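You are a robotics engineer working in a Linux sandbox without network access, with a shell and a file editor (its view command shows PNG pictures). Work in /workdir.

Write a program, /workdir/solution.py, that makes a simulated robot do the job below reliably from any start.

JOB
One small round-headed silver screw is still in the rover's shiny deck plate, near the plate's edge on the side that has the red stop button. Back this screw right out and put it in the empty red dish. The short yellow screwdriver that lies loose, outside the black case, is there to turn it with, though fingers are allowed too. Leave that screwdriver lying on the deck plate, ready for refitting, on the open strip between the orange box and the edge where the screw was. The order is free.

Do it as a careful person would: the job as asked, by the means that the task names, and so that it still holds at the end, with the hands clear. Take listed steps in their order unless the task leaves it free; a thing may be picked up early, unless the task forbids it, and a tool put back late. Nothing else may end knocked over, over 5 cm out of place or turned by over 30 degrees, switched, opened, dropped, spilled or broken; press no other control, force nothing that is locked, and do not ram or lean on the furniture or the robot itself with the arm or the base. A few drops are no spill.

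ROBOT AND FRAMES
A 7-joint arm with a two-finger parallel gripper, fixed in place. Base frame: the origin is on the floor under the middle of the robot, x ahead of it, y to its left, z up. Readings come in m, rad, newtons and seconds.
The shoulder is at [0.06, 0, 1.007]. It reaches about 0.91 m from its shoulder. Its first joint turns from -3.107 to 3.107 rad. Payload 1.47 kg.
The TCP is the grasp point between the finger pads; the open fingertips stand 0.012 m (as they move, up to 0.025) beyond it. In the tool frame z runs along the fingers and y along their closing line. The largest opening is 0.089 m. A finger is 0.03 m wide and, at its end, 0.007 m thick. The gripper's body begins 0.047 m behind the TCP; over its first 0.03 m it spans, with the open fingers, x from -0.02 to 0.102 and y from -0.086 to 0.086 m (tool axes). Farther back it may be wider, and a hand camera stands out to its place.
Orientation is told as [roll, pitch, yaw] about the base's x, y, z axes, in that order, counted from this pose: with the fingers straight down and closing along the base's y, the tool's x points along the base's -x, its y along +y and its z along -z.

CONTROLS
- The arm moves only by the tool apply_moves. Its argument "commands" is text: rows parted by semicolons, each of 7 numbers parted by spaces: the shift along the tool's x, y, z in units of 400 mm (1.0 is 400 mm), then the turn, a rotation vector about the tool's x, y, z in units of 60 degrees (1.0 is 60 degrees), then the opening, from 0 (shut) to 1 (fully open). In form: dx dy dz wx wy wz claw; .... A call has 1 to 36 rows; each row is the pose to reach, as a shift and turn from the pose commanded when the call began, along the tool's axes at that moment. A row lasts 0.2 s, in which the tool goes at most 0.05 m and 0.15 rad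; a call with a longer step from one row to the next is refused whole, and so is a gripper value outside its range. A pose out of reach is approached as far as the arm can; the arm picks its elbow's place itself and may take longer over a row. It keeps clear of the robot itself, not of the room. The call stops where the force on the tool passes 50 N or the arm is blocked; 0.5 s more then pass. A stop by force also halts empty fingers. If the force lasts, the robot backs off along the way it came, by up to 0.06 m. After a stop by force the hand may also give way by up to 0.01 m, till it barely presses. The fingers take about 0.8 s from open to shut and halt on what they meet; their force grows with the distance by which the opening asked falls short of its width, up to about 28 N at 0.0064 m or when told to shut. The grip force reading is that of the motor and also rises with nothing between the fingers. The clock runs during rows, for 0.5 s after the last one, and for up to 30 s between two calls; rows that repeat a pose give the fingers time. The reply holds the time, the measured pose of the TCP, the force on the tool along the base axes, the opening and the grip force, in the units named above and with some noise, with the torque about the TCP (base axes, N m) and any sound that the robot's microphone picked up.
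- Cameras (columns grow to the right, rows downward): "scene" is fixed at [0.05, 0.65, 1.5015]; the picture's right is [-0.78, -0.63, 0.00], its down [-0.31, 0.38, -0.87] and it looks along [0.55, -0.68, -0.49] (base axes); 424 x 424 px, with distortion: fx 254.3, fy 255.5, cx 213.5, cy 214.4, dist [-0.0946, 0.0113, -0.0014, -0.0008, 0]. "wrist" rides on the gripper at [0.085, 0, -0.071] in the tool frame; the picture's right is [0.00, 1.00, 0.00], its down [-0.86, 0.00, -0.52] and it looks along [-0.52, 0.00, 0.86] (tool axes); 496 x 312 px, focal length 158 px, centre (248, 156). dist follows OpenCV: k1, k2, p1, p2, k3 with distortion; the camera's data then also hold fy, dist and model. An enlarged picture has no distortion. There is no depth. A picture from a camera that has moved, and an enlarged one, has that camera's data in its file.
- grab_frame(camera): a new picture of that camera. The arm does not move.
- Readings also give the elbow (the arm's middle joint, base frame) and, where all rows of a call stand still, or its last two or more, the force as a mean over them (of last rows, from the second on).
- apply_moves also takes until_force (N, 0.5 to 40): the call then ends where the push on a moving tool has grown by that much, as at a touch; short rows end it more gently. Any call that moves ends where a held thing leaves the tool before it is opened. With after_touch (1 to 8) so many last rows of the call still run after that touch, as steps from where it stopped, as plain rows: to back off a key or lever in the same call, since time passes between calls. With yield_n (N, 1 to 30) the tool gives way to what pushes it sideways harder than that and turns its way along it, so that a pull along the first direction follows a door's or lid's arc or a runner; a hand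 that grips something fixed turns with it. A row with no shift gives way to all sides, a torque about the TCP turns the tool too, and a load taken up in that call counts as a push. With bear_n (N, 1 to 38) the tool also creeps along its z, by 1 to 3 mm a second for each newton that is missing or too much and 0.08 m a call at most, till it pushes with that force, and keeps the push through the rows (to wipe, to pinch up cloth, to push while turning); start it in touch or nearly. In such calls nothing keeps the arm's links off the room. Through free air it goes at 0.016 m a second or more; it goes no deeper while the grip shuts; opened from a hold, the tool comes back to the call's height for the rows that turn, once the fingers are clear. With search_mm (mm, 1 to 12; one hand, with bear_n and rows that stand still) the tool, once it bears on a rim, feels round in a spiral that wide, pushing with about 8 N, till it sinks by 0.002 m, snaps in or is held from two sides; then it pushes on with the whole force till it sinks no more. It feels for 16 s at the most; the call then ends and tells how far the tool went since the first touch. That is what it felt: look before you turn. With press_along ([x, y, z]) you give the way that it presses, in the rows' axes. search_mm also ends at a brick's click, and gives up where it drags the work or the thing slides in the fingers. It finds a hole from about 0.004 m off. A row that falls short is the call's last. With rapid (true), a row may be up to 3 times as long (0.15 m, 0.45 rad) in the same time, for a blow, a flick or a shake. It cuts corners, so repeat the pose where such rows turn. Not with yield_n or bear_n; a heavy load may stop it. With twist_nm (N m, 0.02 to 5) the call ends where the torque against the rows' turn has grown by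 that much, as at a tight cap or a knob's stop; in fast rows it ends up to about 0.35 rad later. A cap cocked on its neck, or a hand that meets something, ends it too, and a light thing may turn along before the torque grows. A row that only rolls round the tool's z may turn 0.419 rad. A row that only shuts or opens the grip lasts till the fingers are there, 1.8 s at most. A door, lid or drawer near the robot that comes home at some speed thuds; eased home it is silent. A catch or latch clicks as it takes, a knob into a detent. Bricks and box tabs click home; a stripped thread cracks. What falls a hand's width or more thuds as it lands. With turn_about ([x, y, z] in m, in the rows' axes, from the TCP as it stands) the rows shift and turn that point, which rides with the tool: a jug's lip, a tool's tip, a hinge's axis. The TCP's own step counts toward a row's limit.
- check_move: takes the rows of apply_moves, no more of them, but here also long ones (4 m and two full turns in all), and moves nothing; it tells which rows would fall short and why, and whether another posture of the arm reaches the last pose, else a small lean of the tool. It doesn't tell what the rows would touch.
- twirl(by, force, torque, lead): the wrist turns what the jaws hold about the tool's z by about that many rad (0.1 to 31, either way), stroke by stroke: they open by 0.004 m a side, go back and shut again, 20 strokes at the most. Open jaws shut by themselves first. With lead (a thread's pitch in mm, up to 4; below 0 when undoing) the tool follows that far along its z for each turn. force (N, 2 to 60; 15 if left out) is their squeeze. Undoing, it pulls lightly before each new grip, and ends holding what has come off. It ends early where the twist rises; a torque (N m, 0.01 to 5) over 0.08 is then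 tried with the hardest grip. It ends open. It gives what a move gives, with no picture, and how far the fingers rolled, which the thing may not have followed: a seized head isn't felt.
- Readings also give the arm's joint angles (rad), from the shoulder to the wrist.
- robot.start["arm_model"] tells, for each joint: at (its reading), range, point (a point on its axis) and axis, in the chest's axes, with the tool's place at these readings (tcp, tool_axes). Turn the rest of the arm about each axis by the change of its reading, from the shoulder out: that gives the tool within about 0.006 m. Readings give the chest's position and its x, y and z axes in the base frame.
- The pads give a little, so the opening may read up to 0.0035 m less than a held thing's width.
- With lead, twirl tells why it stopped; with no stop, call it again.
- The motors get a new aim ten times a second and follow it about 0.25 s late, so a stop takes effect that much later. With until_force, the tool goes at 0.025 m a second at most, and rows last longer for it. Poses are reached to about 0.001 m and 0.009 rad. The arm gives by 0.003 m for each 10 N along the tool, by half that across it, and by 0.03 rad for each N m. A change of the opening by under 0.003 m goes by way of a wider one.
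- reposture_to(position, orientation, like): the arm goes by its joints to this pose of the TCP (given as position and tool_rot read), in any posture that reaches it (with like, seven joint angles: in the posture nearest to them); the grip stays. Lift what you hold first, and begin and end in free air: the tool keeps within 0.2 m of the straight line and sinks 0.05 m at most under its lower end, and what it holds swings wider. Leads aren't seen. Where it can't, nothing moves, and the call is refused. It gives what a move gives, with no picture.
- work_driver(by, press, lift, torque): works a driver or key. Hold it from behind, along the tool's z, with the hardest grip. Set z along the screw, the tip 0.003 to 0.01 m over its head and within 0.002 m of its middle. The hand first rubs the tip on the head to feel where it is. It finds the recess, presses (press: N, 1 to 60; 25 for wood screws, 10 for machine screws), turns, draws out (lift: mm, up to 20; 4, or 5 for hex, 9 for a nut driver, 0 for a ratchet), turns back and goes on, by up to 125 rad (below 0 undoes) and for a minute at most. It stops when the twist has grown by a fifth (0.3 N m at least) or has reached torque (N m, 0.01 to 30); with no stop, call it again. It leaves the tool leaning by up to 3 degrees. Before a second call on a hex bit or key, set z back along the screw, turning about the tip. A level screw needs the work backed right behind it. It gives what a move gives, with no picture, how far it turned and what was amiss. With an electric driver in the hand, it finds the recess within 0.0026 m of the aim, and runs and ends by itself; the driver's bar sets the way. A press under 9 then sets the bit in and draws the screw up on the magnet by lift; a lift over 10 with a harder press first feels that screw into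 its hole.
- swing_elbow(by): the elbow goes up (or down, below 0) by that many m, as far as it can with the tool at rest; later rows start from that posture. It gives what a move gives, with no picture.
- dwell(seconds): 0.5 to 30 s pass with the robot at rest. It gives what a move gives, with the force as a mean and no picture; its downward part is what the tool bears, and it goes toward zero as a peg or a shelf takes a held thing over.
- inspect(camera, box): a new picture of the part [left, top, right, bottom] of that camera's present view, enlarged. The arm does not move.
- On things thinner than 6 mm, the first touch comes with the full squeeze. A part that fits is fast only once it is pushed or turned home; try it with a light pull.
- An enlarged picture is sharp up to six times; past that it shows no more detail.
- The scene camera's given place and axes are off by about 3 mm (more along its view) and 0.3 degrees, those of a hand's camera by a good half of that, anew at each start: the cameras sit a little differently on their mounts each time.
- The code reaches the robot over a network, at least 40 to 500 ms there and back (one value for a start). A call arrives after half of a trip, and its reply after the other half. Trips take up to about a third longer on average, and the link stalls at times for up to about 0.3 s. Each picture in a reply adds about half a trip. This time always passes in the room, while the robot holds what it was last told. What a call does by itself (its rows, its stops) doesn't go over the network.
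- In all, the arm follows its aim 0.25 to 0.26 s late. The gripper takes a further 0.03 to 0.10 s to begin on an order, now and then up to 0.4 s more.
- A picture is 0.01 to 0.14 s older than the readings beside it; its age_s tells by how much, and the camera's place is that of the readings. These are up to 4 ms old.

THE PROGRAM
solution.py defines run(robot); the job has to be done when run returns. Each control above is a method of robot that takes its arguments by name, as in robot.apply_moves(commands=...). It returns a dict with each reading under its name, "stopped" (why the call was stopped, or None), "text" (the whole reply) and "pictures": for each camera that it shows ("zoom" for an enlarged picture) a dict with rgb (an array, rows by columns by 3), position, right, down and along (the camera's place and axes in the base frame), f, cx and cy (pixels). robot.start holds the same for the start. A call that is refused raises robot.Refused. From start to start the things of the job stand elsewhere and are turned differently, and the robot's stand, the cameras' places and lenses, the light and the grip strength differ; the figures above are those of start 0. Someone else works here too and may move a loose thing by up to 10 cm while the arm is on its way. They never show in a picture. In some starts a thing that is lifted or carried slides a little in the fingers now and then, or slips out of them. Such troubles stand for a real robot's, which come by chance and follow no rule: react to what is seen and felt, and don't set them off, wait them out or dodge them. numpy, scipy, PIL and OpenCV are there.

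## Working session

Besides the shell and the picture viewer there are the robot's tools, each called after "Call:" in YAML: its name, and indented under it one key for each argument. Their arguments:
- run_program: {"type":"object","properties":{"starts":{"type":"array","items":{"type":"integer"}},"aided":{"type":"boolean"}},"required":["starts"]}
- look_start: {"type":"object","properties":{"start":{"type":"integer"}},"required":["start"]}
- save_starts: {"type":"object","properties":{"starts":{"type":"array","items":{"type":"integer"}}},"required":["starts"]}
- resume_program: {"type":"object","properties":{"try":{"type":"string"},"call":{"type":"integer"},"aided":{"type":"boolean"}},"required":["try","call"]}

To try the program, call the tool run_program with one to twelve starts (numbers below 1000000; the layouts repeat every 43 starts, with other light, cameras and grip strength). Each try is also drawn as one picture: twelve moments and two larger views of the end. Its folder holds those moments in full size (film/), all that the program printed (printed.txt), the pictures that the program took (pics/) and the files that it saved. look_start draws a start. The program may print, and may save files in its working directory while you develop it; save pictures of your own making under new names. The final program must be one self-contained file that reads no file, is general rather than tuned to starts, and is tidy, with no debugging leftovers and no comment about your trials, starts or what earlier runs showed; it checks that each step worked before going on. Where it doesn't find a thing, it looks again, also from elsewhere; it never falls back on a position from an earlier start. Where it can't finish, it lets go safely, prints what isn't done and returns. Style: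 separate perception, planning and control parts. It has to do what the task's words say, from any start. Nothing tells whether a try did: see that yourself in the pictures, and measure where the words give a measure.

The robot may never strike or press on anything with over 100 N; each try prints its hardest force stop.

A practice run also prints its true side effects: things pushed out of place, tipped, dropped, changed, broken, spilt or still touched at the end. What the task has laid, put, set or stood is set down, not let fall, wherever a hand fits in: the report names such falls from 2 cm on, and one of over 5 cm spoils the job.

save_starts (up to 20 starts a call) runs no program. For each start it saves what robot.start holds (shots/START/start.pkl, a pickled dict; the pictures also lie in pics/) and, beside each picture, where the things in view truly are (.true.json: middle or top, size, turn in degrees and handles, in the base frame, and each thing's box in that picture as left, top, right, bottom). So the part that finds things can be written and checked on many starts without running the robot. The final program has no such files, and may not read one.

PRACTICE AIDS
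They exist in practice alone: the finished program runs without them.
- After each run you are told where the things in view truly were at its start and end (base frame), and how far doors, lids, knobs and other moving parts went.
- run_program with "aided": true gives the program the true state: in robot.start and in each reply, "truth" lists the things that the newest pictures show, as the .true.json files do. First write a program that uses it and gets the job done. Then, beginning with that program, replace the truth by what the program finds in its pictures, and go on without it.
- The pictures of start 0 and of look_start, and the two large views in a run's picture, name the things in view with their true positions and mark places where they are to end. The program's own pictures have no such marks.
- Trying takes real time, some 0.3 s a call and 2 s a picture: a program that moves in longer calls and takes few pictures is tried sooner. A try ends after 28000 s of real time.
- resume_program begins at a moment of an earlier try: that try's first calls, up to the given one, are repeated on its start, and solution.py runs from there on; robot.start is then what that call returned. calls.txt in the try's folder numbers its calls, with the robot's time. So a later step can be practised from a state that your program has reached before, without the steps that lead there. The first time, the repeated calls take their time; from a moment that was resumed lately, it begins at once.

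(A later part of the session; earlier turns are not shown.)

Call:
run_program:
  starts: [0,3,4,5,6,7,8,9,15,16,17,18]
  aided: true

```text
start 0: the program ran to its end; ended at 176 s after 75 calls; force stops 0; side effects: none; picture: runs/015_start0/film.png
truly, at the start (base frame, m): red parts dish middle [0.649, -0.035, 0.77], turned 149.0 degrees; short cross screwdriver middle [0.519, 0.086, 0.76], turned -73.0 degrees; rover deck top [0.716, 0.03, 1.068], turned -90.0 degrees
truly, at the end (base frame, m): red parts dish middle [0.649, -0.035, 0.77], turned 149.0 degrees; short cross screwdriver middle [0.526, 0.081, 0.759], turned -73.0 degrees; rover deck top [0.716, 0.031, 1.068], turned -90.0 degrees; front port wheel middle [0.519, 0.32, 0.878], turned to 1.8 degrees (shut 0.0, open 360.0); rear port wheel middle [0.469, -0.148, 0.878], turned to -4.0 degrees (shut 0.0, open 360.0); computer mouse middle [0.807, 0.163, 0.769], turned -106.0 degrees; rover middle [0.823, 0.05, 1.053], turned -90.0 degrees; red stop button middle [0.701, -0.072, 1.138], slid to 0.0 (shut 0.0, open 0.006); mouse cord middle [0.836, 0.4, 0.756]
truly, parts that move: red stop button slides from 0 (shut) to 6 (open) mm: 0 at the start, 0 to 0 on the way, 0 at the end; orange box lid turns from 6 (shut) to 118 (open) degrees: 5.8 at the start, 5.8 to 5.8 on the way, 5.8 at the end; black cable loop slides from 0 (shut) to 18 (open) mm: -0 at the start, -0 to -0 on the way, -0 at the end; camera wing knob turns from -90 (shut) to 0 (open) degrees: -0 at the start, -0 to -0 on the way, -0 at the end; camera head turns from 0 (shut) to 50 (open) degrees: -0 at the start, -0 to -0 on the way, -0 at the end; rear port wheel turns from 0 (shut) to 360 (open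) degrees: -4.2 at the start, -4.2 to -4 on the way, -4 at the end; battery isolator knob turns from 0 (shut) to 90 (open) degrees: 90 at the start, 90 to 90 on the way, 90 at the end; front port wheel turns from 0 (shut) to 360 (open) degrees: 1.6 at the start, 1.6 to 1.8 on the way, 1.8 at the end
0.104 -0.3  ] yaw -45 tilt 90
  #60 apply t=145.3 [ 0.0648 -0.0979 -0.2439] q [-0.75  0.68  0.98  2.26 -2.18  1.21 -0.3 ] F [-0.3, -0.7, 0.3] w 0.0177   
  #61 inspect
>> pick_driver
  #62 repos t=154.9 [ 0.0089 -0.1232 -0.233 ] q [-0.74  0.6   1.06  2.35 -2.13  1.17 -0.26] F [0.1, 0.9, -0.3] w 0.0177 dq 0.01  
  #63 grab_fr
  #64 repos t=158.1 [ 0.0221 -0.1855 -0.2406] q [-0.65  0.41  1.    2.41 -1.73  1.09  0.03] F [0.2, 0.1, 0.0] w 0.0177 dq 0.01  
  #65 grab_fr
  #66 repos t=161.1 [-0.0224 -0.3036 -0.2526] q [-0.51  0.17  0.89  2.43 -0.66  0.93  0.73] F [-0.9, -0.3, 0.0] w 0.0177 dq 0.01  
  #67 grab_fr
DBG driver [0.001  0.0006 0.    ] 0.04732444496110061
  #68 repos t=164.0 [-0.0687 -0.215  -0.2369] q [-0.36  0.25  0.53  2.22  0.2   0.75  1.3 ] F [-0.9, 0.5, 0.1] w 0.0177 dq 0.03  
  #69 grab_fr
DBG driver [-0.0014 -0.0007  0.    ] -0.04097101715804312
  #70 apply t=166.6 [-0.0688 -0.2148 -0.2372] q [-0.36  0.25  0.53  2.22  0.19  0.75  1.3 ] F [0.1, 0.1, -0.1] w 0.0357   
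  #71 apply t=167.9 [-0.0726 -0.2175 -0.2575] q [-0.34  0.3   0.52  2.23  0.18  0.69  1.31] F [-0.9, 0.2, 0.5] w 0.0357   
  #72 apply t=169.4 [-0.0725 -0.2174 -0.2566] q [-0.34  0.29  0.52  2.23  0.18  0.7   1.31] F [-0.8, -0.2, 0.3] w 0.0357   
  #73 apply t=171.9 [-0.0782 -0.2207 -0.2856] q [-0.3   0.36  0.5   2.24  0.15  0.62  1.33] F [-2.0, 0.9, -0.7] w 0.0357   
  #74 apply t=173.8 [-0.0781 -0.2207 -0.2852] q [-0.3   0.36  0.5   2.24  0.15  0.62  1.33] F [0.1, 0.8, -0.8] w 0.0201   
DBG picked 0.0201 [0.004  0.     0.0199]
  #75 apply t=176.2 [-0.0731 -0.2166 -0.2458] q [-0.34  0.27  0.52  2.22  0.19  0.73  1.3 ] F [0.4, -0.2, 0.1] w 0.0  stopped in row 5: the held thing left the tool; the commanded pose is  
      TRUE short cros [-0.03  -0.202 -0.304] yaw 17 tilt 67
CRASH Traceback (most recent call last):
  File "solution.py", line 1380, in run
    try: _run(Spy())
         ~~~~^^^^^^^
  File "solution.py", line 1330, in run
    job.lay_driver(job.pick_driver())
                   ~~~~~~~~~~~~~~~^^
  File "solution.py", line 1374, in g
    print('>>',nm,*[x for x in a if isinstance(x,(list,tuple,str,float,int))]); r=f(self,*a,**k)
                                                                                  ~^^^^^^^^^^^^^
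  File "solution.py", line 1283, in pick_driver
    self.check_held(0.012)
    ~~~~~~~~~~~~~~~^^^^^^^
  File "solution.py", line 1206, in check_held
    raise Trouble("it slipped out of the fingers")
<run_path>.Trouble: it slipped out of the fingers

start 3: the program ran to its end; ended at 135 s after 59 calls; force stops 0; side effects: deck screw is still touched; picture: runs/015_start3/film.png
truly, at the start (base frame, m): red parts dish middle [0.206, 0.599, 0.77], turned 157.0 degrees; short cross screwdriver middle [0.288, 0.3, 0.76], turned 0.0 degrees; rover deck top [0.369, 0.615, 1.068], turned 0.0 degrees; front port wheel middle [0.079, 0.419, 0.878], turned to 1.6 degrees (shut 0.0, open 360.0); helix antenna middle [0.318, 0.644, 1.324], turned 0.0 degrees
truly, at the end (base frame, m): deck screw middle [0.269, 0.532, 0.797], turned -29.0 degrees; red parts dish middle [0.206, 0.599, 0.77], turned 157.0 degrees; short cross screwdriver middle [0.288, 0.3, 0.76], turned 0.0 degrees; rover deck top [0.368, 0.615, 1.068], turned 0.0 degrees; computer mouse middle [0.237, 0.707, 0.769], turned -16.0 degrees; front port wheel middle [0.078, 0.419, 0.878], turned to 2.0 degrees (shut 0.0, open 360.0); rover middle [0.349, 0.722, 1.053], turned 0.0 degrees; rear port wheel middle [0.546, 0.367, 0.878], turned to -3.7 degrees (shut 0.0, open 360.0); mouse cord middle [0.0, 0.736, 0.755]; red stop button middle [0.47, 0.6, 1.138], slid to 0.0 (shut 0.0, open 0.006)
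truly, parts that move: front port wheel turns from 0 (shut) to 360 (open) degrees: 1.6 at the start, 1.6 to 2 on the way, 2 at the end; red stop button slides from 0 (shut) to 6 (open) mm: 0 at the start, 0 to 0 on the way, 0 at the end; orange box lid turns from 6 (shut) to 118 (open) degrees: 5.8 at the start, 5.8 to 5.8 on the way, 5.8 at the end; black cable loop slides from 0 (shut) to 18 (open) mm: -0 at the start, -0 to -0 on the way, -0 at the end; rear port wheel turns from 0 (shut) to 360 (open) degrees: -4 at the start, -4 to -3.7 on the way, -3.7 at the end; camera head turns from 0 (shut) to 50 (open) degrees: -0 at the start, -0 to -0 on the way, -0 at the end; battery isolator knob turns from 0 (shut) to 90 (open) degrees: 90 at the start, 90 to 90 on the way, 90 at the end
[0.3, -1.2, -3.0] w 0.009   
      TRUE deck screw [-0.073 -0.051  0.003] yaw -29 tilt 5
DBG [ 0.62 -0.72 -1.91] 0.009 [-0.0001  0.0006  0.0003] [ 1.23  0.57 -0.17  0.87  0.18  1.7   1.55]
  #47 apply t=96.2 [-0.0742 -0.0509  0.0329] q [ 1.35  0.59 -0.4   0.87  0.3   1.71  2.69] F [-0.2, 1.0, 0.6] w 0.0197   
  #48 apply t=98.7 [-0.0741 -0.0511  0.0347] q [ 1.25  0.57 -0.2   0.87  0.19  1.7   1.54] F [-0.4, -0.2, 0.4] w 0.0089   
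      TRUE deck screw [-0.074 -0.051  0.005] yaw 42 tilt 4
DBG [-0.06 -0.52 -0.33] 0.0089 [ 0.0003  0.0007 -0.0016] [ 1.25  0.57 -0.2   0.87  0.19  1.7   1.54]
  #49 apply t=100.1 [-0.0742 -0.0509  0.037 ] q [ 1.24  0.58 -0.2   0.85  0.19  1.71  1.54] F [0.1, -0.4, 0.3] w 0.0089   
      TRUE deck screw [-0.074 -0.051  0.007] yaw 42 tilt 4
DBG [-0.2  -0.25 -0.26] 0.0089 [ 0.0001  0.0007 -0.0039] [ 1.24  0.58 -0.2   0.85  0.19  1.71  1.54]
  #50 apply t=101.4 [-0.0741 -0.0512  0.0466] q [ 1.23  0.61 -0.2   0.77  0.2   1.76  1.55] F [-0.8, -0.3, -0.2] w 0.0089   
      TRUE deck screw [-0.074 -0.051  0.017] yaw 42 tilt 4
  #51 apply t=102.5 [-0.0748 -0.0502  0.0704] q [ 1.22  0.63 -0.19  0.66  0.2   1.8   1.55] F [0.7, -0.1, -0.3] w 0.0089   
      TRUE deck screw [-0.074 -0.049  0.04 ] yaw 42 tilt 5
>> put_screw_in_dish
  #52 repos t=111.9 [-0.0901 -0.1129  0.0589] q [ 0.96  0.35 -0.04  1.18  0.49  1.74  1.9 ] F [-1.2, 0.7, 0.8] w 0.0089 dq 0.01  
      TRUE deck screw [-0.101 -0.109  0.031] yaw 18 tilt 28
  #53 repos t=113.7 [-0.1058 -0.1781 -0.0209] q [0.61 0.07 0.12 1.96 0.94 1.48 2.38] F [0.6, 0.1, -0.1] w 0.0089 dq 0.01  
      TRUE deck screw [-0.124 -0.164 -0.04 ] yaw -48 tilt 56
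  #54 repos t=115.1 [-0.0874 -0.1876 -0.1514] q [0.4  0.16 0.31 2.32 1.34 1.15 2.61] F [-1.1, -0.7, -0.1] w 0.0089 dq 0.00  
      TRUE deck screw [-0.102 -0.165 -0.165] yaw -120 tilt 66
  #55 grab_fr
      TRUE deck screw [-0.102 -0.165 -0.166] yaw -119 tilt 66
DBG dish [-0.1397 -0.0224 -0.328 ] 0.83 2.42 0.0323
  #56 repos t=132.6 [-0.0619 -0.2548 -0.2566] q [-0.3   0.33  1.15  2.49  0.52  0.43  2.25] F [0.4, -0.4, 0.0] w 0.0089 dq 0.06  
      TRUE deck screw [-0.068 -0.243 -0.284] yaw -39 tilt 30
  #57 grab_fr
DBG dish [-0.1451 -0.022  -0.3284] 0.76 2.1 0.0054
  #58 repos t=134.9 [-0.0739 -0.1184 -0.2577] q [-0.26  1.2   1.27  2.36  0.4  -0.13  2.06] F [0.8, 0.6, 0.5] w 0.0089 dq 0.06  
      TRUE deck screw [-0.081 -0.094 -0.274] yaw -29 tilt 61
  #59 grab_fr
DBG dish [-0.1442 -0.0277 -0.3281] 0.87 4.14 0.007
Not done: no clear way for the arm

start 4: the program ran to its end; ended at 172 s after 91 calls; force stops 0; side effects: none; picture: runs/015_start4/film.png
truly, at the start (base frame, m): red parts dish middle [0.616, 0.065, 0.769], turned 175.0 degrees; short cross screwdriver middle [0.473, 0.216, 0.76], turned 68.0 degrees; rover deck top [0.666, 0.082, 1.068], turned -90.0 degrees; red stop button middle [0.651, -0.021, 1.138], slid to 0.0 (shut 0.0, open 0.006); helix antenna middle [0.695, 0.133, 1.324], turned -90.0 degrees; rear port wheel middle [0.417, -0.096, 0.878], turned to -3.7 degrees (shut 0.0, open 360.0)
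truly, at the end (base frame, m): deck screw middle [0.574, 0.073, 0.767], turned 4.0 degrees; red parts dish middle [0.616, 0.065, 0.769], turned 175.0 degrees; short cross screwdriver middle [0.64, 0.114, 1.078], turned 90.0 degrees; rover deck top [0.666, 0.082, 1.068], turned -90.0 degrees; red stop button middle [0.651, -0.02, 1.138], slid to 0.0 (shut 0.0, open 0.006); helix antenna middle [0.695, 0.133, 1.324], turned -90.0 degrees; black cable loop middle [0.821, 0.114, 1.184], slid to -0.0 (shut 0.0, open 0.018); orange box lid middle [0.837, 0.034, 1.187], turned to 5.8 degrees (shut 6.0, open 118.0); camera wing knob middle [0.781, 0.222, 1.236], turned to -0.0 degrees (shut -90.0, open 0.0); battery pack middle [0.849, 0.024, 1.107], turned -90.0 degrees; camera head middle [0.821, 0.27, 1.228], turned to -0.0 degrees (shut 0.0, open 50.0); rover middle [0.772, 0.101, 1.053], turned -90.0 degrees; whip aerial middle [0.926, 0.194, 1.304], turned -90.0 degrees; rear port wheel middle [0.417, -0.096, 0.878], turned to -3.5 degrees (shut 0.0, open 360.0); helix antenna middle [0.97, 0.142, 1.337], turned -90.0 degrees
truly, parts that move: red stop button slides from 0 (shut) to 6 (open) mm: 0 at the start, 0 to 0 on the way, 0 at the end; rear port wheel turns from 0 (shut) to 360 (open) degrees: -3.7 at the start, -3.7 to -3.5 on the way, -3.5 at the end; orange box lid turns from 6 (shut) to 118 (open) degrees: 5.8 at the start, 5.8 to 5.8 on the way, 5.8 at the end; camera head turns from 0 (shut) to 50 (open) degrees: -0 at the start, -0 to -0 on the way, -0 at the end; battery isolator knob turns from 0 (shut) to 90 (open) degrees: 90 at the start, 90 to 90 on the way, 90 at the end; front port wheel turns from 0 (shut) to 360 (open) degrees: 2 at the start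, 2 to 2.3 on the way, 2.3 at the end; camera wing knob turns from -90 (shut) to 0 (open) degrees: -0 at the start, -0 to -0 on the way, -0 at the end; mouse scroll wheel turns from 0 (shut) to 360 (open) degrees: 0 at the start, 0 to 0 on the way, 0 at the end
, -0.4] w 0.0197 dq 0.05  
      TRUE short cros [-0.091 -0.183 -0.248] yaw 131 tilt 6
  #76 repos t=151.0 [-0.0486 -0.2514 -0.1553] q [ 0.7  -0.39 -0.51  2.69  0.59  0.58 -0.8 ] F [0.5, 1.0, 0.4] w 0.0197 dq 0.01  
      TRUE short cros [-0.084 -0.209 -0.17 ] yaw 122 tilt 13
  #77 repos t=152.1 [-0.0357 -0.2486 -0.1097] q [ 0.65 -0.52 -0.56  2.67  0.55  0.7  -0.88] F [0.1, 0.8, 0.3] w 0.0197 dq 0.00  
      TRUE short cros [-0.075 -0.208 -0.119] yaw 125 tilt 19
  #78 repos t=153.1 [-0.0378 -0.2459 -0.0904] q [ 0.65 -0.55 -0.57  2.64  0.53  0.74 -0.92] F [-0.2, 0.4, -1.1] w 0.0197 dq 0.01  
      TRUE short cros [-0.079 -0.207 -0.098] yaw 128 tilt 21
  #79 repos t=154.2 [-0.053  -0.2211 -0.0318] q [ 0.65 -0.51 -0.54  2.47  0.55  0.88 -1.06] F [0.1, 1.2, -0.6] w 0.0197 dq 0.01  
      TRUE short cros [-0.101 -0.189 -0.035] yaw 140 tilt 24
  #80 repos t=156.3 [-0.0014 -0.0536  0.0941] q [ 0.56  0.15 -0.66  1.44  0.51  1.44 -1.72] F [0.3, -0.3, -0.9] w 0.0191 dq 0.03  
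      TRUE short cros [-0.055 -0.052  0.075] yaw -178 tilt 28
  #81 repos t=157.4 [ 0.0199 -0.0394  0.0622] q [ 0.53  0.22 -0.66  1.42  0.49  1.43 -1.74] F [-0.4, -0.4, 0.1] w 0.0191 dq 0.04  
      TRUE short cros [-0.033 -0.037  0.039] yaw -180 tilt 25
  #82 grab_fr
  #83 apply t=159.6 [ 0.0191 -0.0284  0.0433] q [ 0.51  0.26 -0.65  1.43  0.52  1.4  -1.76] F [-0.1, 0.6, -1.3] w 0.0191   
      TRUE short cros [-0.034 -0.026  0.021] yaw -180 tilt 25
  #84 apply t=163.6 [ 0.0199 -0.0285  0.0309] q [ 0.52  0.26 -0.65  1.47  0.52  1.36 -1.77] F [0.2, -0.4, 1.5] w 0.0191  stopped in row 16: the force on the tool changed by as much as was ask 
      TRUE short cros [-0.033 -0.026  0.009] yaw -180 tilt 25
DBG laid stopped in row 16: the force on the tool changed by as much as was asked; the commanded pose now lies on the row's line, as far along as the tool got [ 0.0002 -0.0008 -0.0007] [-0.2576  0.1167 -0.9592]
  #85 apply t=164.5 [ 0.0197 -0.0283  0.0314] q [ 0.52  0.26 -0.65  1.46  0.51  1.36 -1.77] F [-0.3, -0.4, -0.4] w 0.0191   
  #86 apply t=166.0 [ 0.0196 -0.0282  0.0316] q [ 0.52  0.26 -0.65  1.46  0.51  1.36 -1.77] F [-0.3, -0.1, 0.0] w 0.0299   
  #87 apply t=167.8 [ 0.0265 -0.0308  0.0561] q [ 0.49  0.26 -0.65  1.4   0.51  1.43 -1.76] F [0.0, -0.2, -0.4] w 0.0299   
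  #88 grab_fr
>> withdraw
>> look_from [-0.02, -0.16, 0.24] [-0.02, -0.01, 0.0]
  #89 repos t=171.9 [ 0.0315 -0.0844  0.1786] q [ 0.57 -0.16 -0.56  1.58  0.25  1.26 -2.21] F [-0.9, 0.7, -0.3] w 0.0299 dq 0.03  
  #90 inspect

start 5: the program ran to its end; ended at 154 s after 81 calls; force stops 0; side effects: none; picture: runs/015_start5/film.png
truly, at the start (base frame, m): red parts dish middle [0.587, 0.138, 0.767], turned 101.0 degrees; short cross screwdriver middle [0.39, 0.249, 0.76], turned 96.0 degrees; rover deck top [0.716, 0.081, 1.068], turned -90.0 degrees
truly, at the end (base frame, m): red parts dish middle [0.587, 0.138, 0.767], turned 101.0 degrees; short cross screwdriver middle [0.695, 0.114, 1.078], turned 89.0 degrees; rover deck top [0.716, 0.082, 1.068], turned -90.0 degrees; red stop button middle [0.702, -0.02, 1.138], slid to 0.0 (shut 0.0, open 0.006); helix antenna middle [0.745, 0.133, 1.324], turned -90.0 degrees; black cable loop middle [0.872, 0.114, 1.184], slid to -0.0 (shut 0.0, open 0.018); orange box lid middle [0.888, 0.035, 1.187], turned to 5.8 degrees (shut 6.0, open 118.0); camera wing knob middle [0.831, 0.222, 1.236], turned to -0.0 degrees (shut -90.0, open 0.0); battery pack middle [0.9, 0.025, 1.108], turned -90.0 degrees; camera head middle [0.871, 0.27, 1.228], turned to -0.0 degrees (shut 0.0, open 50.0); rover middle [0.823, 0.101, 1.053], turned -90.0 degrees; whip aerial middle [0.976, 0.195, 1.304], turned -90.0 degrees; helix antenna middle [1.02, 0.143, 1.337], turned -90.0 degrees; rear port wheel middle [0.469, -0.097, 0.878], turned to -4.4 degrees (shut 0.0, open 360.0)
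truly, parts that move: red stop button slides from 0 (shut) to 6 (open) mm: 0 at the start, 0 to 0 on the way, 0 at the end; orange box lid turns from 6 (shut) to 118 (open) degrees: 5.8 at the start, 5.8 to 5.8 on the way, 5.8 at the end; black cable loop slides from 0 (shut) to 18 (open) mm: -0 at the start, -0 to -0 on the way, -0 at the end; camera wing knob turns from -90 (shut) to 0 (open) degrees: -0 at the start, -0 to -0 on the way, -0 at the end; camera head turns from 0 (shut) to 50 (open) degrees: -0 at the start, -0 to -0 on the way, -0 at the end; rear port wheel turns from 0 (shut) to 360 (open) degrees: -4.7 at the start, -4.7 to -4.4 on the way, -4.4 at the end; battery isolator knob turns from 0 (shut) to 90 (open) degrees: 90 at the start, 90 to 90 on the way, 90 at the end; front port wheel turns from 0 (shut) to 360 (open) degrees: 2.3 at the start, 2.3 to 2.6 on the way, 2.6 at the end
7   
  #67 apply t=128.3 [-0.1004 -0.3326 -0.2847] q [-0.09  0.14  0.6   2.54 -0.18  0.49 -1.  ] F [-0.9, 0.2, -0.5] w 0.02   
DBG picked 0.02 [0.0045 0.     0.0179]
  #68 apply t=130.2 [-0.1029 -0.3293 -0.2454] q [-0.1   0.01  0.64  2.52 -0.01  0.61 -1.13] F [-0.4, 0.0, -0.5] w 0.02   
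      TRUE short cros [-0.15  -0.335 -0.267] yaw -174 tilt 0
>> lay_driver
  #69 repos t=137.3 [-0.1044 -0.2898 -0.1375] q [-0.1  -0.1   0.61  2.25 -0.04  1.03 -1.23] F [0.4, -0.3, -1.6] w 0.02 dq 0.01  
      TRUE short cros [-0.148 -0.299 -0.163] yaw -169 tilt 6
  #70 repos t=138.5 [-0.1629 -0.2516 -0.0204] q [-0.06 -0.11  0.61  1.92 -0.03  1.22 -1.31] F [0.0, -0.1, -0.3] w 0.02 dq 0.01  
      TRUE short cros [-0.207 -0.264 -0.044] yaw -163 tilt 7
  #71 repos t=140.3 [ 0.0004 -0.0484  0.0983] q [-0.2   0.32  0.42  1.17 -0.12  1.41 -1.37] F [-1.0, -0.2, -0.1] w 0.02 dq 0.03  
      TRUE short cros [-0.048 -0.044  0.081] yaw -180 tilt 15
  #72 repos t=141.3 [ 0.0135 -0.0415  0.06  ] q [-0.2   0.39  0.41  1.16 -0.12  1.42 -1.38] F [-1.3, 0.4, 0.8] w 0.02 dq 0.04  
      TRUE short cros [-0.035 -0.038  0.042] yaw 179 tilt 11
  #73 grab_fr
      TRUE short cros [-0.034 -0.037  0.037] yaw 179 tilt 11
  #74 apply t=143.2 [ 0.0142 -0.0289  0.0402] q [-0.19  0.44  0.4   1.14 -0.13  1.4  -1.37] F [-0.2, 0.4, -0.4] w 0.02   
      TRUE short cros [-0.035 -0.025  0.023] yaw 179 tilt 11
  #75 apply t=147.0 [ 0.0153 -0.0284  0.0266] q [-0.2   0.44  0.4   1.19 -0.13  1.36 -1.37] F [-0.2, -0.3, 0.3] w 0.02  stopped in row 16: the force on the tool changed by as much as was ask 
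      TRUE short cros [-0.034 -0.025  0.01 ] yaw 179 tilt 11
DBG laid stopped in row 16: the force on the tool changed by as much as was asked; the commanded pose now lies on the row's line, as far along as the tool got [ 0.0005  0.0002 -0.0013] [ 0.      0.1392 -0.9903]
  #76 apply t=147.9 [ 0.0149 -0.0286  0.0277] q [-0.2   0.44  0.4   1.19 -0.13  1.36 -1.37] F [1.0, 0.0, -1.0] w 0.02   
  #77 apply t=149.3 [ 0.0149 -0.0285  0.028 ] q [-0.2   0.44  0.4   1.19 -0.13  1.36 -1.37] F [0.8, 0.1, 0.3] w 0.0297   
      TRUE short cros [-0.034 -0.021  0.009] yaw 179 tilt 21
  #78 apply t=151.2 [ 0.0146 -0.0321  0.0529] q [-0.19  0.44  0.4   1.11 -0.13  1.44 -1.38] F [-0.9, -0.6, -0.6] w 0.0297   
  #79 grab_fr
>> withdraw
>> look_from [-0.02, -0.16, 0.24] [-0.02, -0.01, 0.0]
  #80 repos t=153.9 [ 0.0234 -0.0786  0.1829] q [-0.39  0.13  0.4   1.26  0.23  1.37 -2.32] F [-0.1, -0.5, 0.5] w 0.0297 dq 0.01  
  #81 inspect

start 6: the program ran to its end; ended at 201 s after 94 calls; force stops 0; side effects: none; picture: runs/015_start6/film.png
truly, at the start (base frame, m): red parts dish middle [0.457, -0.365, 0.769], turned -6.0 degrees; short cross screwdriver middle [0.382, -0.116, 0.76], turned -98.0 degrees; rover deck top [0.524, -0.419, 1.067], turned -135.0 degrees; helix antenna middle [0.581, -0.403, 1.324], turned -135.0 degrees; red stop button middle [0.441, -0.481, 1.137], slid to 0.0 (shut 0.0, open 0.006)
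truly, at the end (base frame, m): deck screw middle [0.455, -0.349, 0.767], turned 105.0 degrees; red parts dish middle [0.457, -0.365, 0.769], turned -6.0 degrees; short cross screwdriver middle [0.533, -0.38, 1.078], turned 45.0 degrees; rover deck top [0.523, -0.419, 1.067], turned -135.0 degrees; red stop button middle [0.441, -0.481, 1.137], slid to 0.0 (shut 0.0, open 0.006); helix antenna middle [0.58, -0.403, 1.324], turned -135.0 degrees; black cable loop middle [0.656, -0.505, 1.183], slid to -0.0 (shut 0.0, open 0.018); orange box lid middle [0.611, -0.573, 1.187], turned to 5.8 degrees (shut 6.0, open 118.0); camera wing knob middle [0.704, -0.401, 1.236], turned to -0.0 degrees (shut -90.0, open 0.0); battery pack middle [0.613, -0.589, 1.107], turned -135.0 degrees; camera head middle [0.766, -0.395, 1.228], turned to -0.0 degrees (shut 0.0, open 50.0); rover middle [0.613, -0.48, 1.053], turned -135.0 degrees; whip aerial middle [0.787, -0.523, 1.304], turned -135.0 degrees; rear port wheel middle [0.222, -0.37, 0.878], turned to -1.3 degrees (shut 0.0, open 360.0); helix antenna middle [0.781, -0.59, 1.337], turned -135.0 degrees
truly, parts that move: red stop button slides from 0 (shut) to 6 (open) mm: 0 at the start, 0 to 0 on the way, 0 at the end; orange box lid turns from 6 (shut) to 118 (open) degrees: 5.8 at the start, 5.8 to 5.8 on the way, 5.8 at the end; camera head turns from 0 (shut) to 50 (open) degrees: -0 at the start, -0 to -0 on the way, -0 at the end; rear port wheel turns from 0 (shut) to 360 (open) degrees: -1.3 at the start, -1.4 to -1.3 on the way, -1.3 at the end; battery isolator knob turns from 0 (shut) to 90 (open) degrees: 90 at the start, 90 to 90 on the way, 90 at the end; front port wheel turns from 0 (shut) to 360 (open)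 degrees: -0.1 at the start, -0.3 to -0.1 on the way, -0.3 at the end; black cable loop slides from 0 (shut) to 18 (open) mm: -0 at the start, -0 to -0 on the way, -0 at the end; camera wing knob turns from -90 (shut) to 0 (open) degrees: -0 at the start, -0 to -0 on the way, -0 at the end
1 -0.2468] q [-2.33  0.3   2.08  2.7  -0.44  0.65  1.85] F [-0.8, -1.5, 0.1] w 0.0196   
      TRUE short cros [-0.096 -0.326 -0.263] yaw 36 tilt 3
>> lay_driver
  #81 repos t=182.1 [-0.1256 -0.3185 -0.1247] q [-2.3   0.62  2.13  2.4  -0.52  1.23  1.17] F [0.8, 0.2, -0.8] w 0.0196 dq 0.04  
      TRUE short cros [-0.112 -0.271 -0.146] yaw 77 tilt 4
  #82 repos t=183.2 [-0.1115 -0.2817 -0.0751] q [-2.29  0.67  2.13  2.25 -0.54  1.35  0.94] F [-0.8, -0.4, -1.3] w 0.0196 dq 0.03  
      TRUE short cros [-0.108 -0.233 -0.096] yaw 87 tilt 4
  #83 repos t=184.4 [-0.1536 -0.2503 -0.017 ] q [-2.22  0.7   2.19  2.14 -0.58  1.31  0.84] F [-0.9, -0.8, -0.7] w 0.0196 dq 0.04  
      TRUE short cros [-0.159 -0.199 -0.03 ] yaw 96 tilt 11
  #84 repos t=186.8 [-0.054  -0.0858  0.0795] q [-1.91  0.7   1.82  1.53 -0.73  1.5  -0.5 ] F [0.3, -0.3, -0.4] w 0.0196 dq 0.03  
      TRUE short cros [-0.1   -0.061  0.069] yaw 155 tilt 14
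  #85 repos t=188.4 [ 0.0152 -0.0387  0.057 ] q [-1.72  0.77  1.61  1.28 -0.81  1.62 -1.11] F [0.3, -0.1, -1.9] w 0.0196 dq 0.04  
      TRUE short cros [-0.035 -0.037  0.04 ] yaw -180 tilt 8
  #86 grab_fr
  #87 apply t=190.4 [ 0.0151 -0.0269  0.0391] q [-1.69  0.79  1.57  1.28 -0.83  1.59 -1.11] F [-0.3, 0.4, -1.2] w 0.0196   
      TRUE short cros [-0.036 -0.025  0.022] yaw -180 tilt 8
  #88 apply t=194.0 [ 0.016  -0.0268  0.0277] q [-1.7   0.8   1.57  1.32 -0.83  1.56 -1.1 ] F [0.1, 0.0, 0.4] w 0.0196  stopped in row 15: the force on the tool changed by as much as was ask 
      TRUE short cros [-0.034 -0.024  0.011] yaw -180 tilt 8
DBG laid stopped in row 15: the force on the tool changed by as much as was asked; the commanded pose now lies on the row's line, as far along as the tool got [ 0.0007  0.     -0.0005] [-0.      0.1303 -0.9915]
  #89 apply t=194.9 [ 0.0159 -0.0264  0.0285] q [-1.7   0.8   1.57  1.32 -0.83  1.56 -1.1 ] F [-0.5, 0.7, -0.9] w 0.0196   
      TRUE short cros [-0.034 -0.024  0.012] yaw -180 tilt 8
  #90 apply t=196.4 [ 0.016  -0.0264  0.0287] q [-1.7   0.8   1.57  1.32 -0.83  1.56 -1.1 ] F [1.4, -0.9, 0.2] w 0.0298   
      TRUE short cros [-0.035 -0.021  0.009] yaw -180 tilt 20
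  #91 apply t=198.1 [ 0.0158 -0.0316  0.054 ] q [-1.69  0.77  1.57  1.26 -0.8   1.61 -1.12] F [0.9, -0.6, -0.6] w 0.0298   
  #92 grab_fr
>> withdraw
>> look_from [-0.02, -0.16, 0.24] [-0.02, -0.01, 0.0]
  #93 repos t=200.9 [ 0.0323 -0.0852  0.1787] q [-2.18  0.8   2.02  1.45 -0.65  1.44 -1.74] F [0.4, -0.3, -0.2] w 0.0298 dq 0.21  
  #94 inspect

start 7: the program ran to its end; ended at 218 s after 105 calls; force stops 0; side effects: none; picture: runs/015_start7/film.png
truly, at the start (base frame, m): red parts dish middle [0.438, -0.17, 0.767], turned -22.0 degrees; short cross screwdriver middle [0.345, -0.084, 0.76], turned -128.0 degrees; rover deck top [0.529, -0.343, 1.068], turned -135.0 degrees; helix antenna middle [0.585, -0.327, 1.324], turned -135.0 degrees; front port wheel middle [0.593, 0.001, 0.878], turned to 2.3 degrees (shut 0.0, open 360.0)
truly, at the end (base frame, m): red parts dish middle [0.438, -0.17, 0.767], turned -22.0 degrees; short cross screwdriver middle [0.534, -0.304, 1.078], turned 45.0 degrees; rover deck top [0.529, -0.342, 1.068], turned -135.0 degrees; red stop button middle [0.446, -0.404, 1.138], slid to 0.0 (shut 0.0, open 0.006); helix antenna middle [0.586, -0.327, 1.324], turned -135.0 degrees; black cable loop middle [0.662, -0.429, 1.184], slid to -0.0 (shut 0.0, open 0.018); orange box lid middle [0.617, -0.497, 1.187], turned to 5.8 degrees (shut 6.0, open 118.0); camera wing knob middle [0.709, -0.324, 1.236], turned to -0.0 degrees (shut -90.0, open 0.0); battery pack middle [0.619, -0.513, 1.108], turned -135.0 degrees; camera head middle [0.772, -0.319, 1.228], turned to -0.0 degrees (shut 0.0, open 50.0); rover middle [0.618, -0.404, 1.053], turned -135.0 degrees; whip aerial middle [0.793, -0.446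, 1.304], turned -135.0 degrees; rear port wheel middle [0.228, -0.294, 0.878], turned to -4.4 degrees (shut 0.0, open 360.0); helix antenna middle [0.787, -0.514, 1.337], turned -135.0 degrees
truly, parts that move: front port wheel turns from 0 (shut) to 360 (open) degrees: 2.3 at the start, 2.3 to 2.6 on the way, 2.6 at the end; red stop button slides from 0 (shut) to 6 (open) mm: 0 at the start, 0 to 0 on the way, 0 at the end; orange box lid turns from 6 (shut) to 118 (open) degrees: 5.8 at the start, 5.8 to 5.8 on the way, 5.8 at the end; black cable loop slides from 0 (shut) to 18 (open) mm: -0 at the start, -0 to -0 on the way, -0 at the end; camera head turns from 0 (shut) to 50 (open) degrees: -0 at the start, -0 to -0 on the way, -0 at the end; battery isolator knob turns from 0 (shut) to 90 (open) degrees: 90 at the start, 90 to 90 on the way, 90 at the end; rear port wheel turns from 0 (shut) to 360 (open) degrees: -4.7 at the start, -4.7 to -4.4 on the way, -4.4 at the end; camera wing knob turns from -90 (shut) to 0 (open) degrees: -0 at the start, -0 to -0 on the way, -0 at the end
 1.0, -0.4] w 0.0186 dq 0.02  
      TRUE short cros [-0.087 -0.031  0.133] yaw -53 tilt 87
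  #92 repos t=197.3 [-0.0081 -0.0234  0.2013] q [ 1.38  0.7  -2.28  2.15 -1.23  0.06 -1.39] F [-0.5, 0.4, -0.4] w 0.0186 dq 0.03  
      TRUE short cros [-0.    -0.011  0.156] yaw -117 tilt 86
  #93 repos t=199.0 [ 0.0544 -0.0079  0.1955] q [ 1.21  0.56 -2.01  1.92 -0.73  0.68 -1.46] F [-0.8, 0.3, -0.2] w 0.0186 dq 0.01  
      TRUE short cros [0.052 0.004 0.15 ] yaw 173 tilt 69
  #94 repos t=200.7 [ 0.0358 -0.0252  0.135 ] q [ 0.88  0.27 -1.56  1.54 -0.33  1.26 -1.51] F [-0.2, 0.1, -0.4] w 0.0186 dq 0.03  
      TRUE short cros [ 0.011 -0.021  0.095] yaw -178 tilt 33
  #95 repos t=202.0 [ 0.0113 -0.0345  0.1208] q [ 0.64  0.14 -1.33  1.46 -0.05  1.37 -1.53] F [0.1, -0.3, -1.5] w 0.0186 dq 0.02  
      TRUE short cros [-0.028 -0.033  0.094] yaw -176 tilt 11
  #96 repos t=203.5 [ 0.0126 -0.0384  0.0566] q [ 0.25  0.12 -0.98  1.57  0.15  1.33 -1.52] F [0.0, -0.7, -0.9] w 0.0186 dq 0.07  
      TRUE short cros [-0.032 -0.036  0.039] yaw -180 tilt 12
  #97 grab_fr
  #98 apply t=205.8 [ 0.0133 -0.0269  0.0395] q [ 0.21  0.17 -0.98  1.57  0.2   1.3  -1.56] F [-0.5, -0.6, -1.0] w 0.0186   
      TRUE short cros [-0.031 -0.024  0.022] yaw -180 tilt 12
  #99 apply t=209.5 [ 0.0136 -0.0268  0.0268] q [ 0.22  0.17 -0.97  1.61  0.2   1.26 -1.56] F [-0.8, 0.4, 0.1] w 0.0186  stopped in row 14: the force on the tool changed by as much as was ask 
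      TRUE short cros [-0.031 -0.024  0.009] yaw -180 tilt 12
DBG laid stopped in row 14: the force on the tool changed by as much as was asked; the commanded pose now lies on the row's line, as far along as the tool got [ 0.0006 -0.     -0.0005] [ 0.004   0.1372 -0.9905]
  #100 apply t=210.5 [ 0.0123 -0.0269  0.0276] q [ 0.22  0.17 -0.97  1.61  0.2   1.26 -1.56] F [-0.7, -0.7, -0.5] w 0.0186   
      TRUE short cros [-0.031 -0.024  0.01 ] yaw -180 tilt 12
  #101 apply t=212.3 [ 0.0124 -0.0277  0.0278] q [ 0.22  0.16 -0.97  1.61  0.2   1.26 -1.56] F [-0.1, -1.1, -0.3] w 0.0304   
      TRUE short cros [-0.032 -0.024  0.009] yaw -180 tilt 20 | rover deck [-0.001 -0.001 -0.   ] yaw 0 tilt None
  #102 apply t=214.2 [ 0.0118 -0.0304  0.0539] q [ 0.21  0.16 -0.97  1.54  0.19  1.33 -1.55] F [0.6, -0.9, -0.7] w 0.0304   
  #103 grab_fr
>> withdraw
>> look_from [-0.02, -0.16, 0.24] [-0.02, -0.01, 0.0]
  #104 repos t=217.0 [ 0.0307 -0.0839  0.1779] q [ 0.2  -0.38 -0.78  1.69 -0.03  1.24 -2.02] F [0.1, -0.1, 0.0] w 0.0304 dq 0.01  
  #105 inspect

start 8: the program ran to its end; ended at 166 s after 71 calls; force stops 0; side effects: none; picture: runs/015_start8/film.png
truly, at the start (base frame, m): red parts dish middle [0.581, 0.091, 0.767], turned -38.0 degrees; short cross screwdriver middle [0.407, 0.153, 0.76], turned 47.0 degrees; rover deck top [0.716, 0.031, 1.068], turned -90.0 degrees
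truly, at the end (base frame, m): deck screw middle [0.56, 0.088, 0.765], turned -123.0 degrees; red parts dish middle [0.581, 0.091, 0.767], turned -38.0 degrees; short cross screwdriver middle [0.459, 0.174, 0.759], turned 46.0 degrees; rover deck top [0.716, 0.032, 1.068], turned -90.0 degrees; front port wheel middle [0.519, 0.321, 0.878], turned to 2.7 degrees (shut 0.0, open 360.0); rear port wheel middle [0.469, -0.147, 0.878], turned to -4.4 degrees (shut 0.0, open 360.0); computer mouse middle [0.807, 0.163, 0.769], turned -106.0 degrees
truly, parts that move: red stop button slides from 0 (shut) to 6 (open) mm: 0 at the start, 0 to 0 on the way, 0 at the end; orange box lid turns from 6 (shut) to 118 (open) degrees: 5.8 at the start, 5.8 to 5.8 on the way, 5.8 at the end; black cable loop slides from 0 (shut) to 18 (open) mm: -0 at the start, -0 to -0 on the way, -0 at the end; camera wing knob turns from -90 (shut) to 0 (open) degrees: -0 at the start, -0 to -0 on the way, -0 at the end; rear port wheel turns from 0 (shut) to 360 (open) degrees: -4.7 at the start, -4.7 to -4.4 on the way, -4.4 at the end; camera head turns from 0 (shut) to 50 (open) degrees: -0 at the start, -0 to -0 on the way, -0 at the end; battery isolator knob turns from 0 (shut) to 90 (open) degrees: 90 at the start, 90 to 90 on the way, 90 at the end; front port wheel turns from 0 (shut) to 360 (open) degrees: 2.3 at the start, 2.3 to 2.7 on the way, 2.7 at the end
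y t=138.5 [-0.038  -0.155  -0.2704] q [ 2.6  -0.42 -2.44  2.26 -1.16  0.4  -1.45] F [-0.8, 0.4, -0.8] w 0.0179   
      TRUE deck screw [-0.036 -0.169 -0.3  ] yaw -33 tilt 177
  #58 apply t=140.1 [-0.0367 -0.1552 -0.2355] q [ 2.5  -0.3  -2.4   2.33 -1.02  0.27 -1.43] F [0.0, 1.6, 0.9] w 0.0176   
      TRUE deck screw [-0.036 -0.168 -0.3  ] yaw -33 tilt 180
  #59 inspect
>> pick_driver
  #60 repos t=147.8 [-0.0181 -0.2361 -0.2324] q [ 2.42 -0.04 -2.24  2.54 -0.71  0.42 -1.27] F [0.9, 1.0, 0.6] w 0.0176 dq 0.14  
  #61 grab_fr
  #62 repos t=151.1 [-0.0548 -0.3673 -0.2447] q [ 2.62  0.29 -2.23  2.72  0.33  0.68 -0.77] F [-0.2, 0.1, -0.7] w 0.0176 dq 0.09  
  #63 grab_fr
DBG driver [-0.0037  0.0025  0.    ] 0.004022217649525041
  #64 repos t=153.3 [-0.0693 -0.3492 -0.2326] q [ 2.62  0.3  -2.23  2.69  0.38  0.67 -0.74] F [-0.2, -0.8, 0.4] w 0.0176 dq 0.09  
  #65 grab_fr
DBG driver [0.0005 0.0003 0.    ] 0.0034029468411965976
  #66 apply t=156.1 [-0.0692 -0.3492 -0.2327] q [ 2.62  0.3  -2.23  2.69  0.38  0.67 -0.75] F [-0.2, 0.0, 0.1] w 0.0356   
  #67 apply t=157.5 [-0.0679 -0.3539 -0.2524] q [ 2.58  0.23 -2.18  2.72  0.35  0.58 -0.73] F [0.1, -0.3, 0.2] w 0.0356   
      TRUE short cros [-0.122 -0.269 -0.308] yaw 136 tilt 23
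  #68 apply t=159.1 [-0.0673 -0.3538 -0.2525] q [ 2.58  0.23 -2.18  2.72  0.35  0.58 -0.73] F [0.0, 1.8, -0.2] w 0.0356   
  #69 apply t=161.7 [-0.0653 -0.3555 -0.2823] q [ 2.45  0.07 -2.07  2.74  0.16  0.44 -0.58] F [0.3, -0.4, 0.0] w 0.0356   
  #70 apply t=163.7 [-0.0652 -0.3554 -0.282 ] q [ 2.45  0.08 -2.07  2.74  0.16  0.44 -0.58] F [-0.4, -0.3, -0.7] w 0.0002   
DBG picked 0.0002 [0.0046 0.     0.0172]
  #71 apply t=166.0 [-0.0677 -0.3544 -0.2419] q [ 2.58  0.29 -2.17  2.71  0.41  0.64 -0.78] F [-0.1, 0.0, -0.6] w 0.0002   
CRASH Traceback (most recent call last):
  File "solution.py", line 1380, in run
    try: _run(Spy())
         ~~~~^^^^^^^
  File "solution.py", line 1330, in run
    job.lay_driver(job.pick_driver())
                   ~~~~~~~~~~~~~~~^^
  File "solution.py", line 1374, in g
    print('>>',nm,*[x for x in a if isinstance(x,(list,tuple,str,float,int))]); r=f(self,*a,**k)
                                                                                  ~^^^^^^^^^^^^^
  File "solution.py", line 1283, in pick_driver
    self.check_held(0.012)
    ~~~~~~~~~~~~~~~^^^^^^^
  File "solution.py", line 1206, in check_held
    raise Trouble("it slipped out of the fingers")
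<run_path>.Trouble: it slipped out of the fingers

start 9: the program ran to its end; ended at 172 s after 87 calls; force stops 0; side effects: none; picture: runs/015_start9/film.png
truly, at the start (base frame, m): red parts dish middle [0.503, 0.156, 0.767], turned -103.0 degrees; short cross screwdriver middle [0.405, 0.231, 0.76], turned -142.0 degrees; rover deck top [0.626, 0.317, 1.068], turned -45.0 degrees; red stop button middle [0.688, 0.234, 1.138], slid to 0.0 (shut 0.0, open 0.006); helix antenna middle [0.61, 0.373, 1.324], turned -45.0 degrees; rear port wheel middle [0.577, 0.015, 0.878], turned to -4.7 degrees (shut 0.0, open 360.0)
truly, at the end (base frame, m): red parts dish middle [0.503, 0.156, 0.767], turned -103.0 degrees; short cross screwdriver middle [0.587, 0.324, 1.078], turned 136.0 degrees; rover deck top [0.626, 0.317, 1.068], turned -45.0 degrees; red stop button middle [0.687, 0.234, 1.138], slid to 0.0 (shut 0.0, open 0.006); helix antenna middle [0.61, 0.374, 1.324], turned -45.0 degrees; black cable loop middle [0.712, 0.45, 1.184], slid to -0.0 (shut 0.0, open 0.018); orange box lid middle [0.78, 0.405, 1.187], turned to 5.8 degrees (shut 6.0, open 118.0); camera wing knob middle [0.607, 0.497, 1.236], turned to -0.0 degrees (shut -90.0, open 0.0); battery pack middle [0.796, 0.407, 1.108], turned -45.0 degrees; rover middle [0.687, 0.406, 1.053], turned -45.0 degrees; rear port wheel middle [0.577, 0.016, 0.878], turned to -4.5 degrees (shut 0.0, open 360.0); camera head middle [0.602, 0.56, 1.228], turned to -0.0 degrees (shut 0.0, open 50.0); whip aerial middle [0.729, 0.581, 1.304], turned -45.0 degrees
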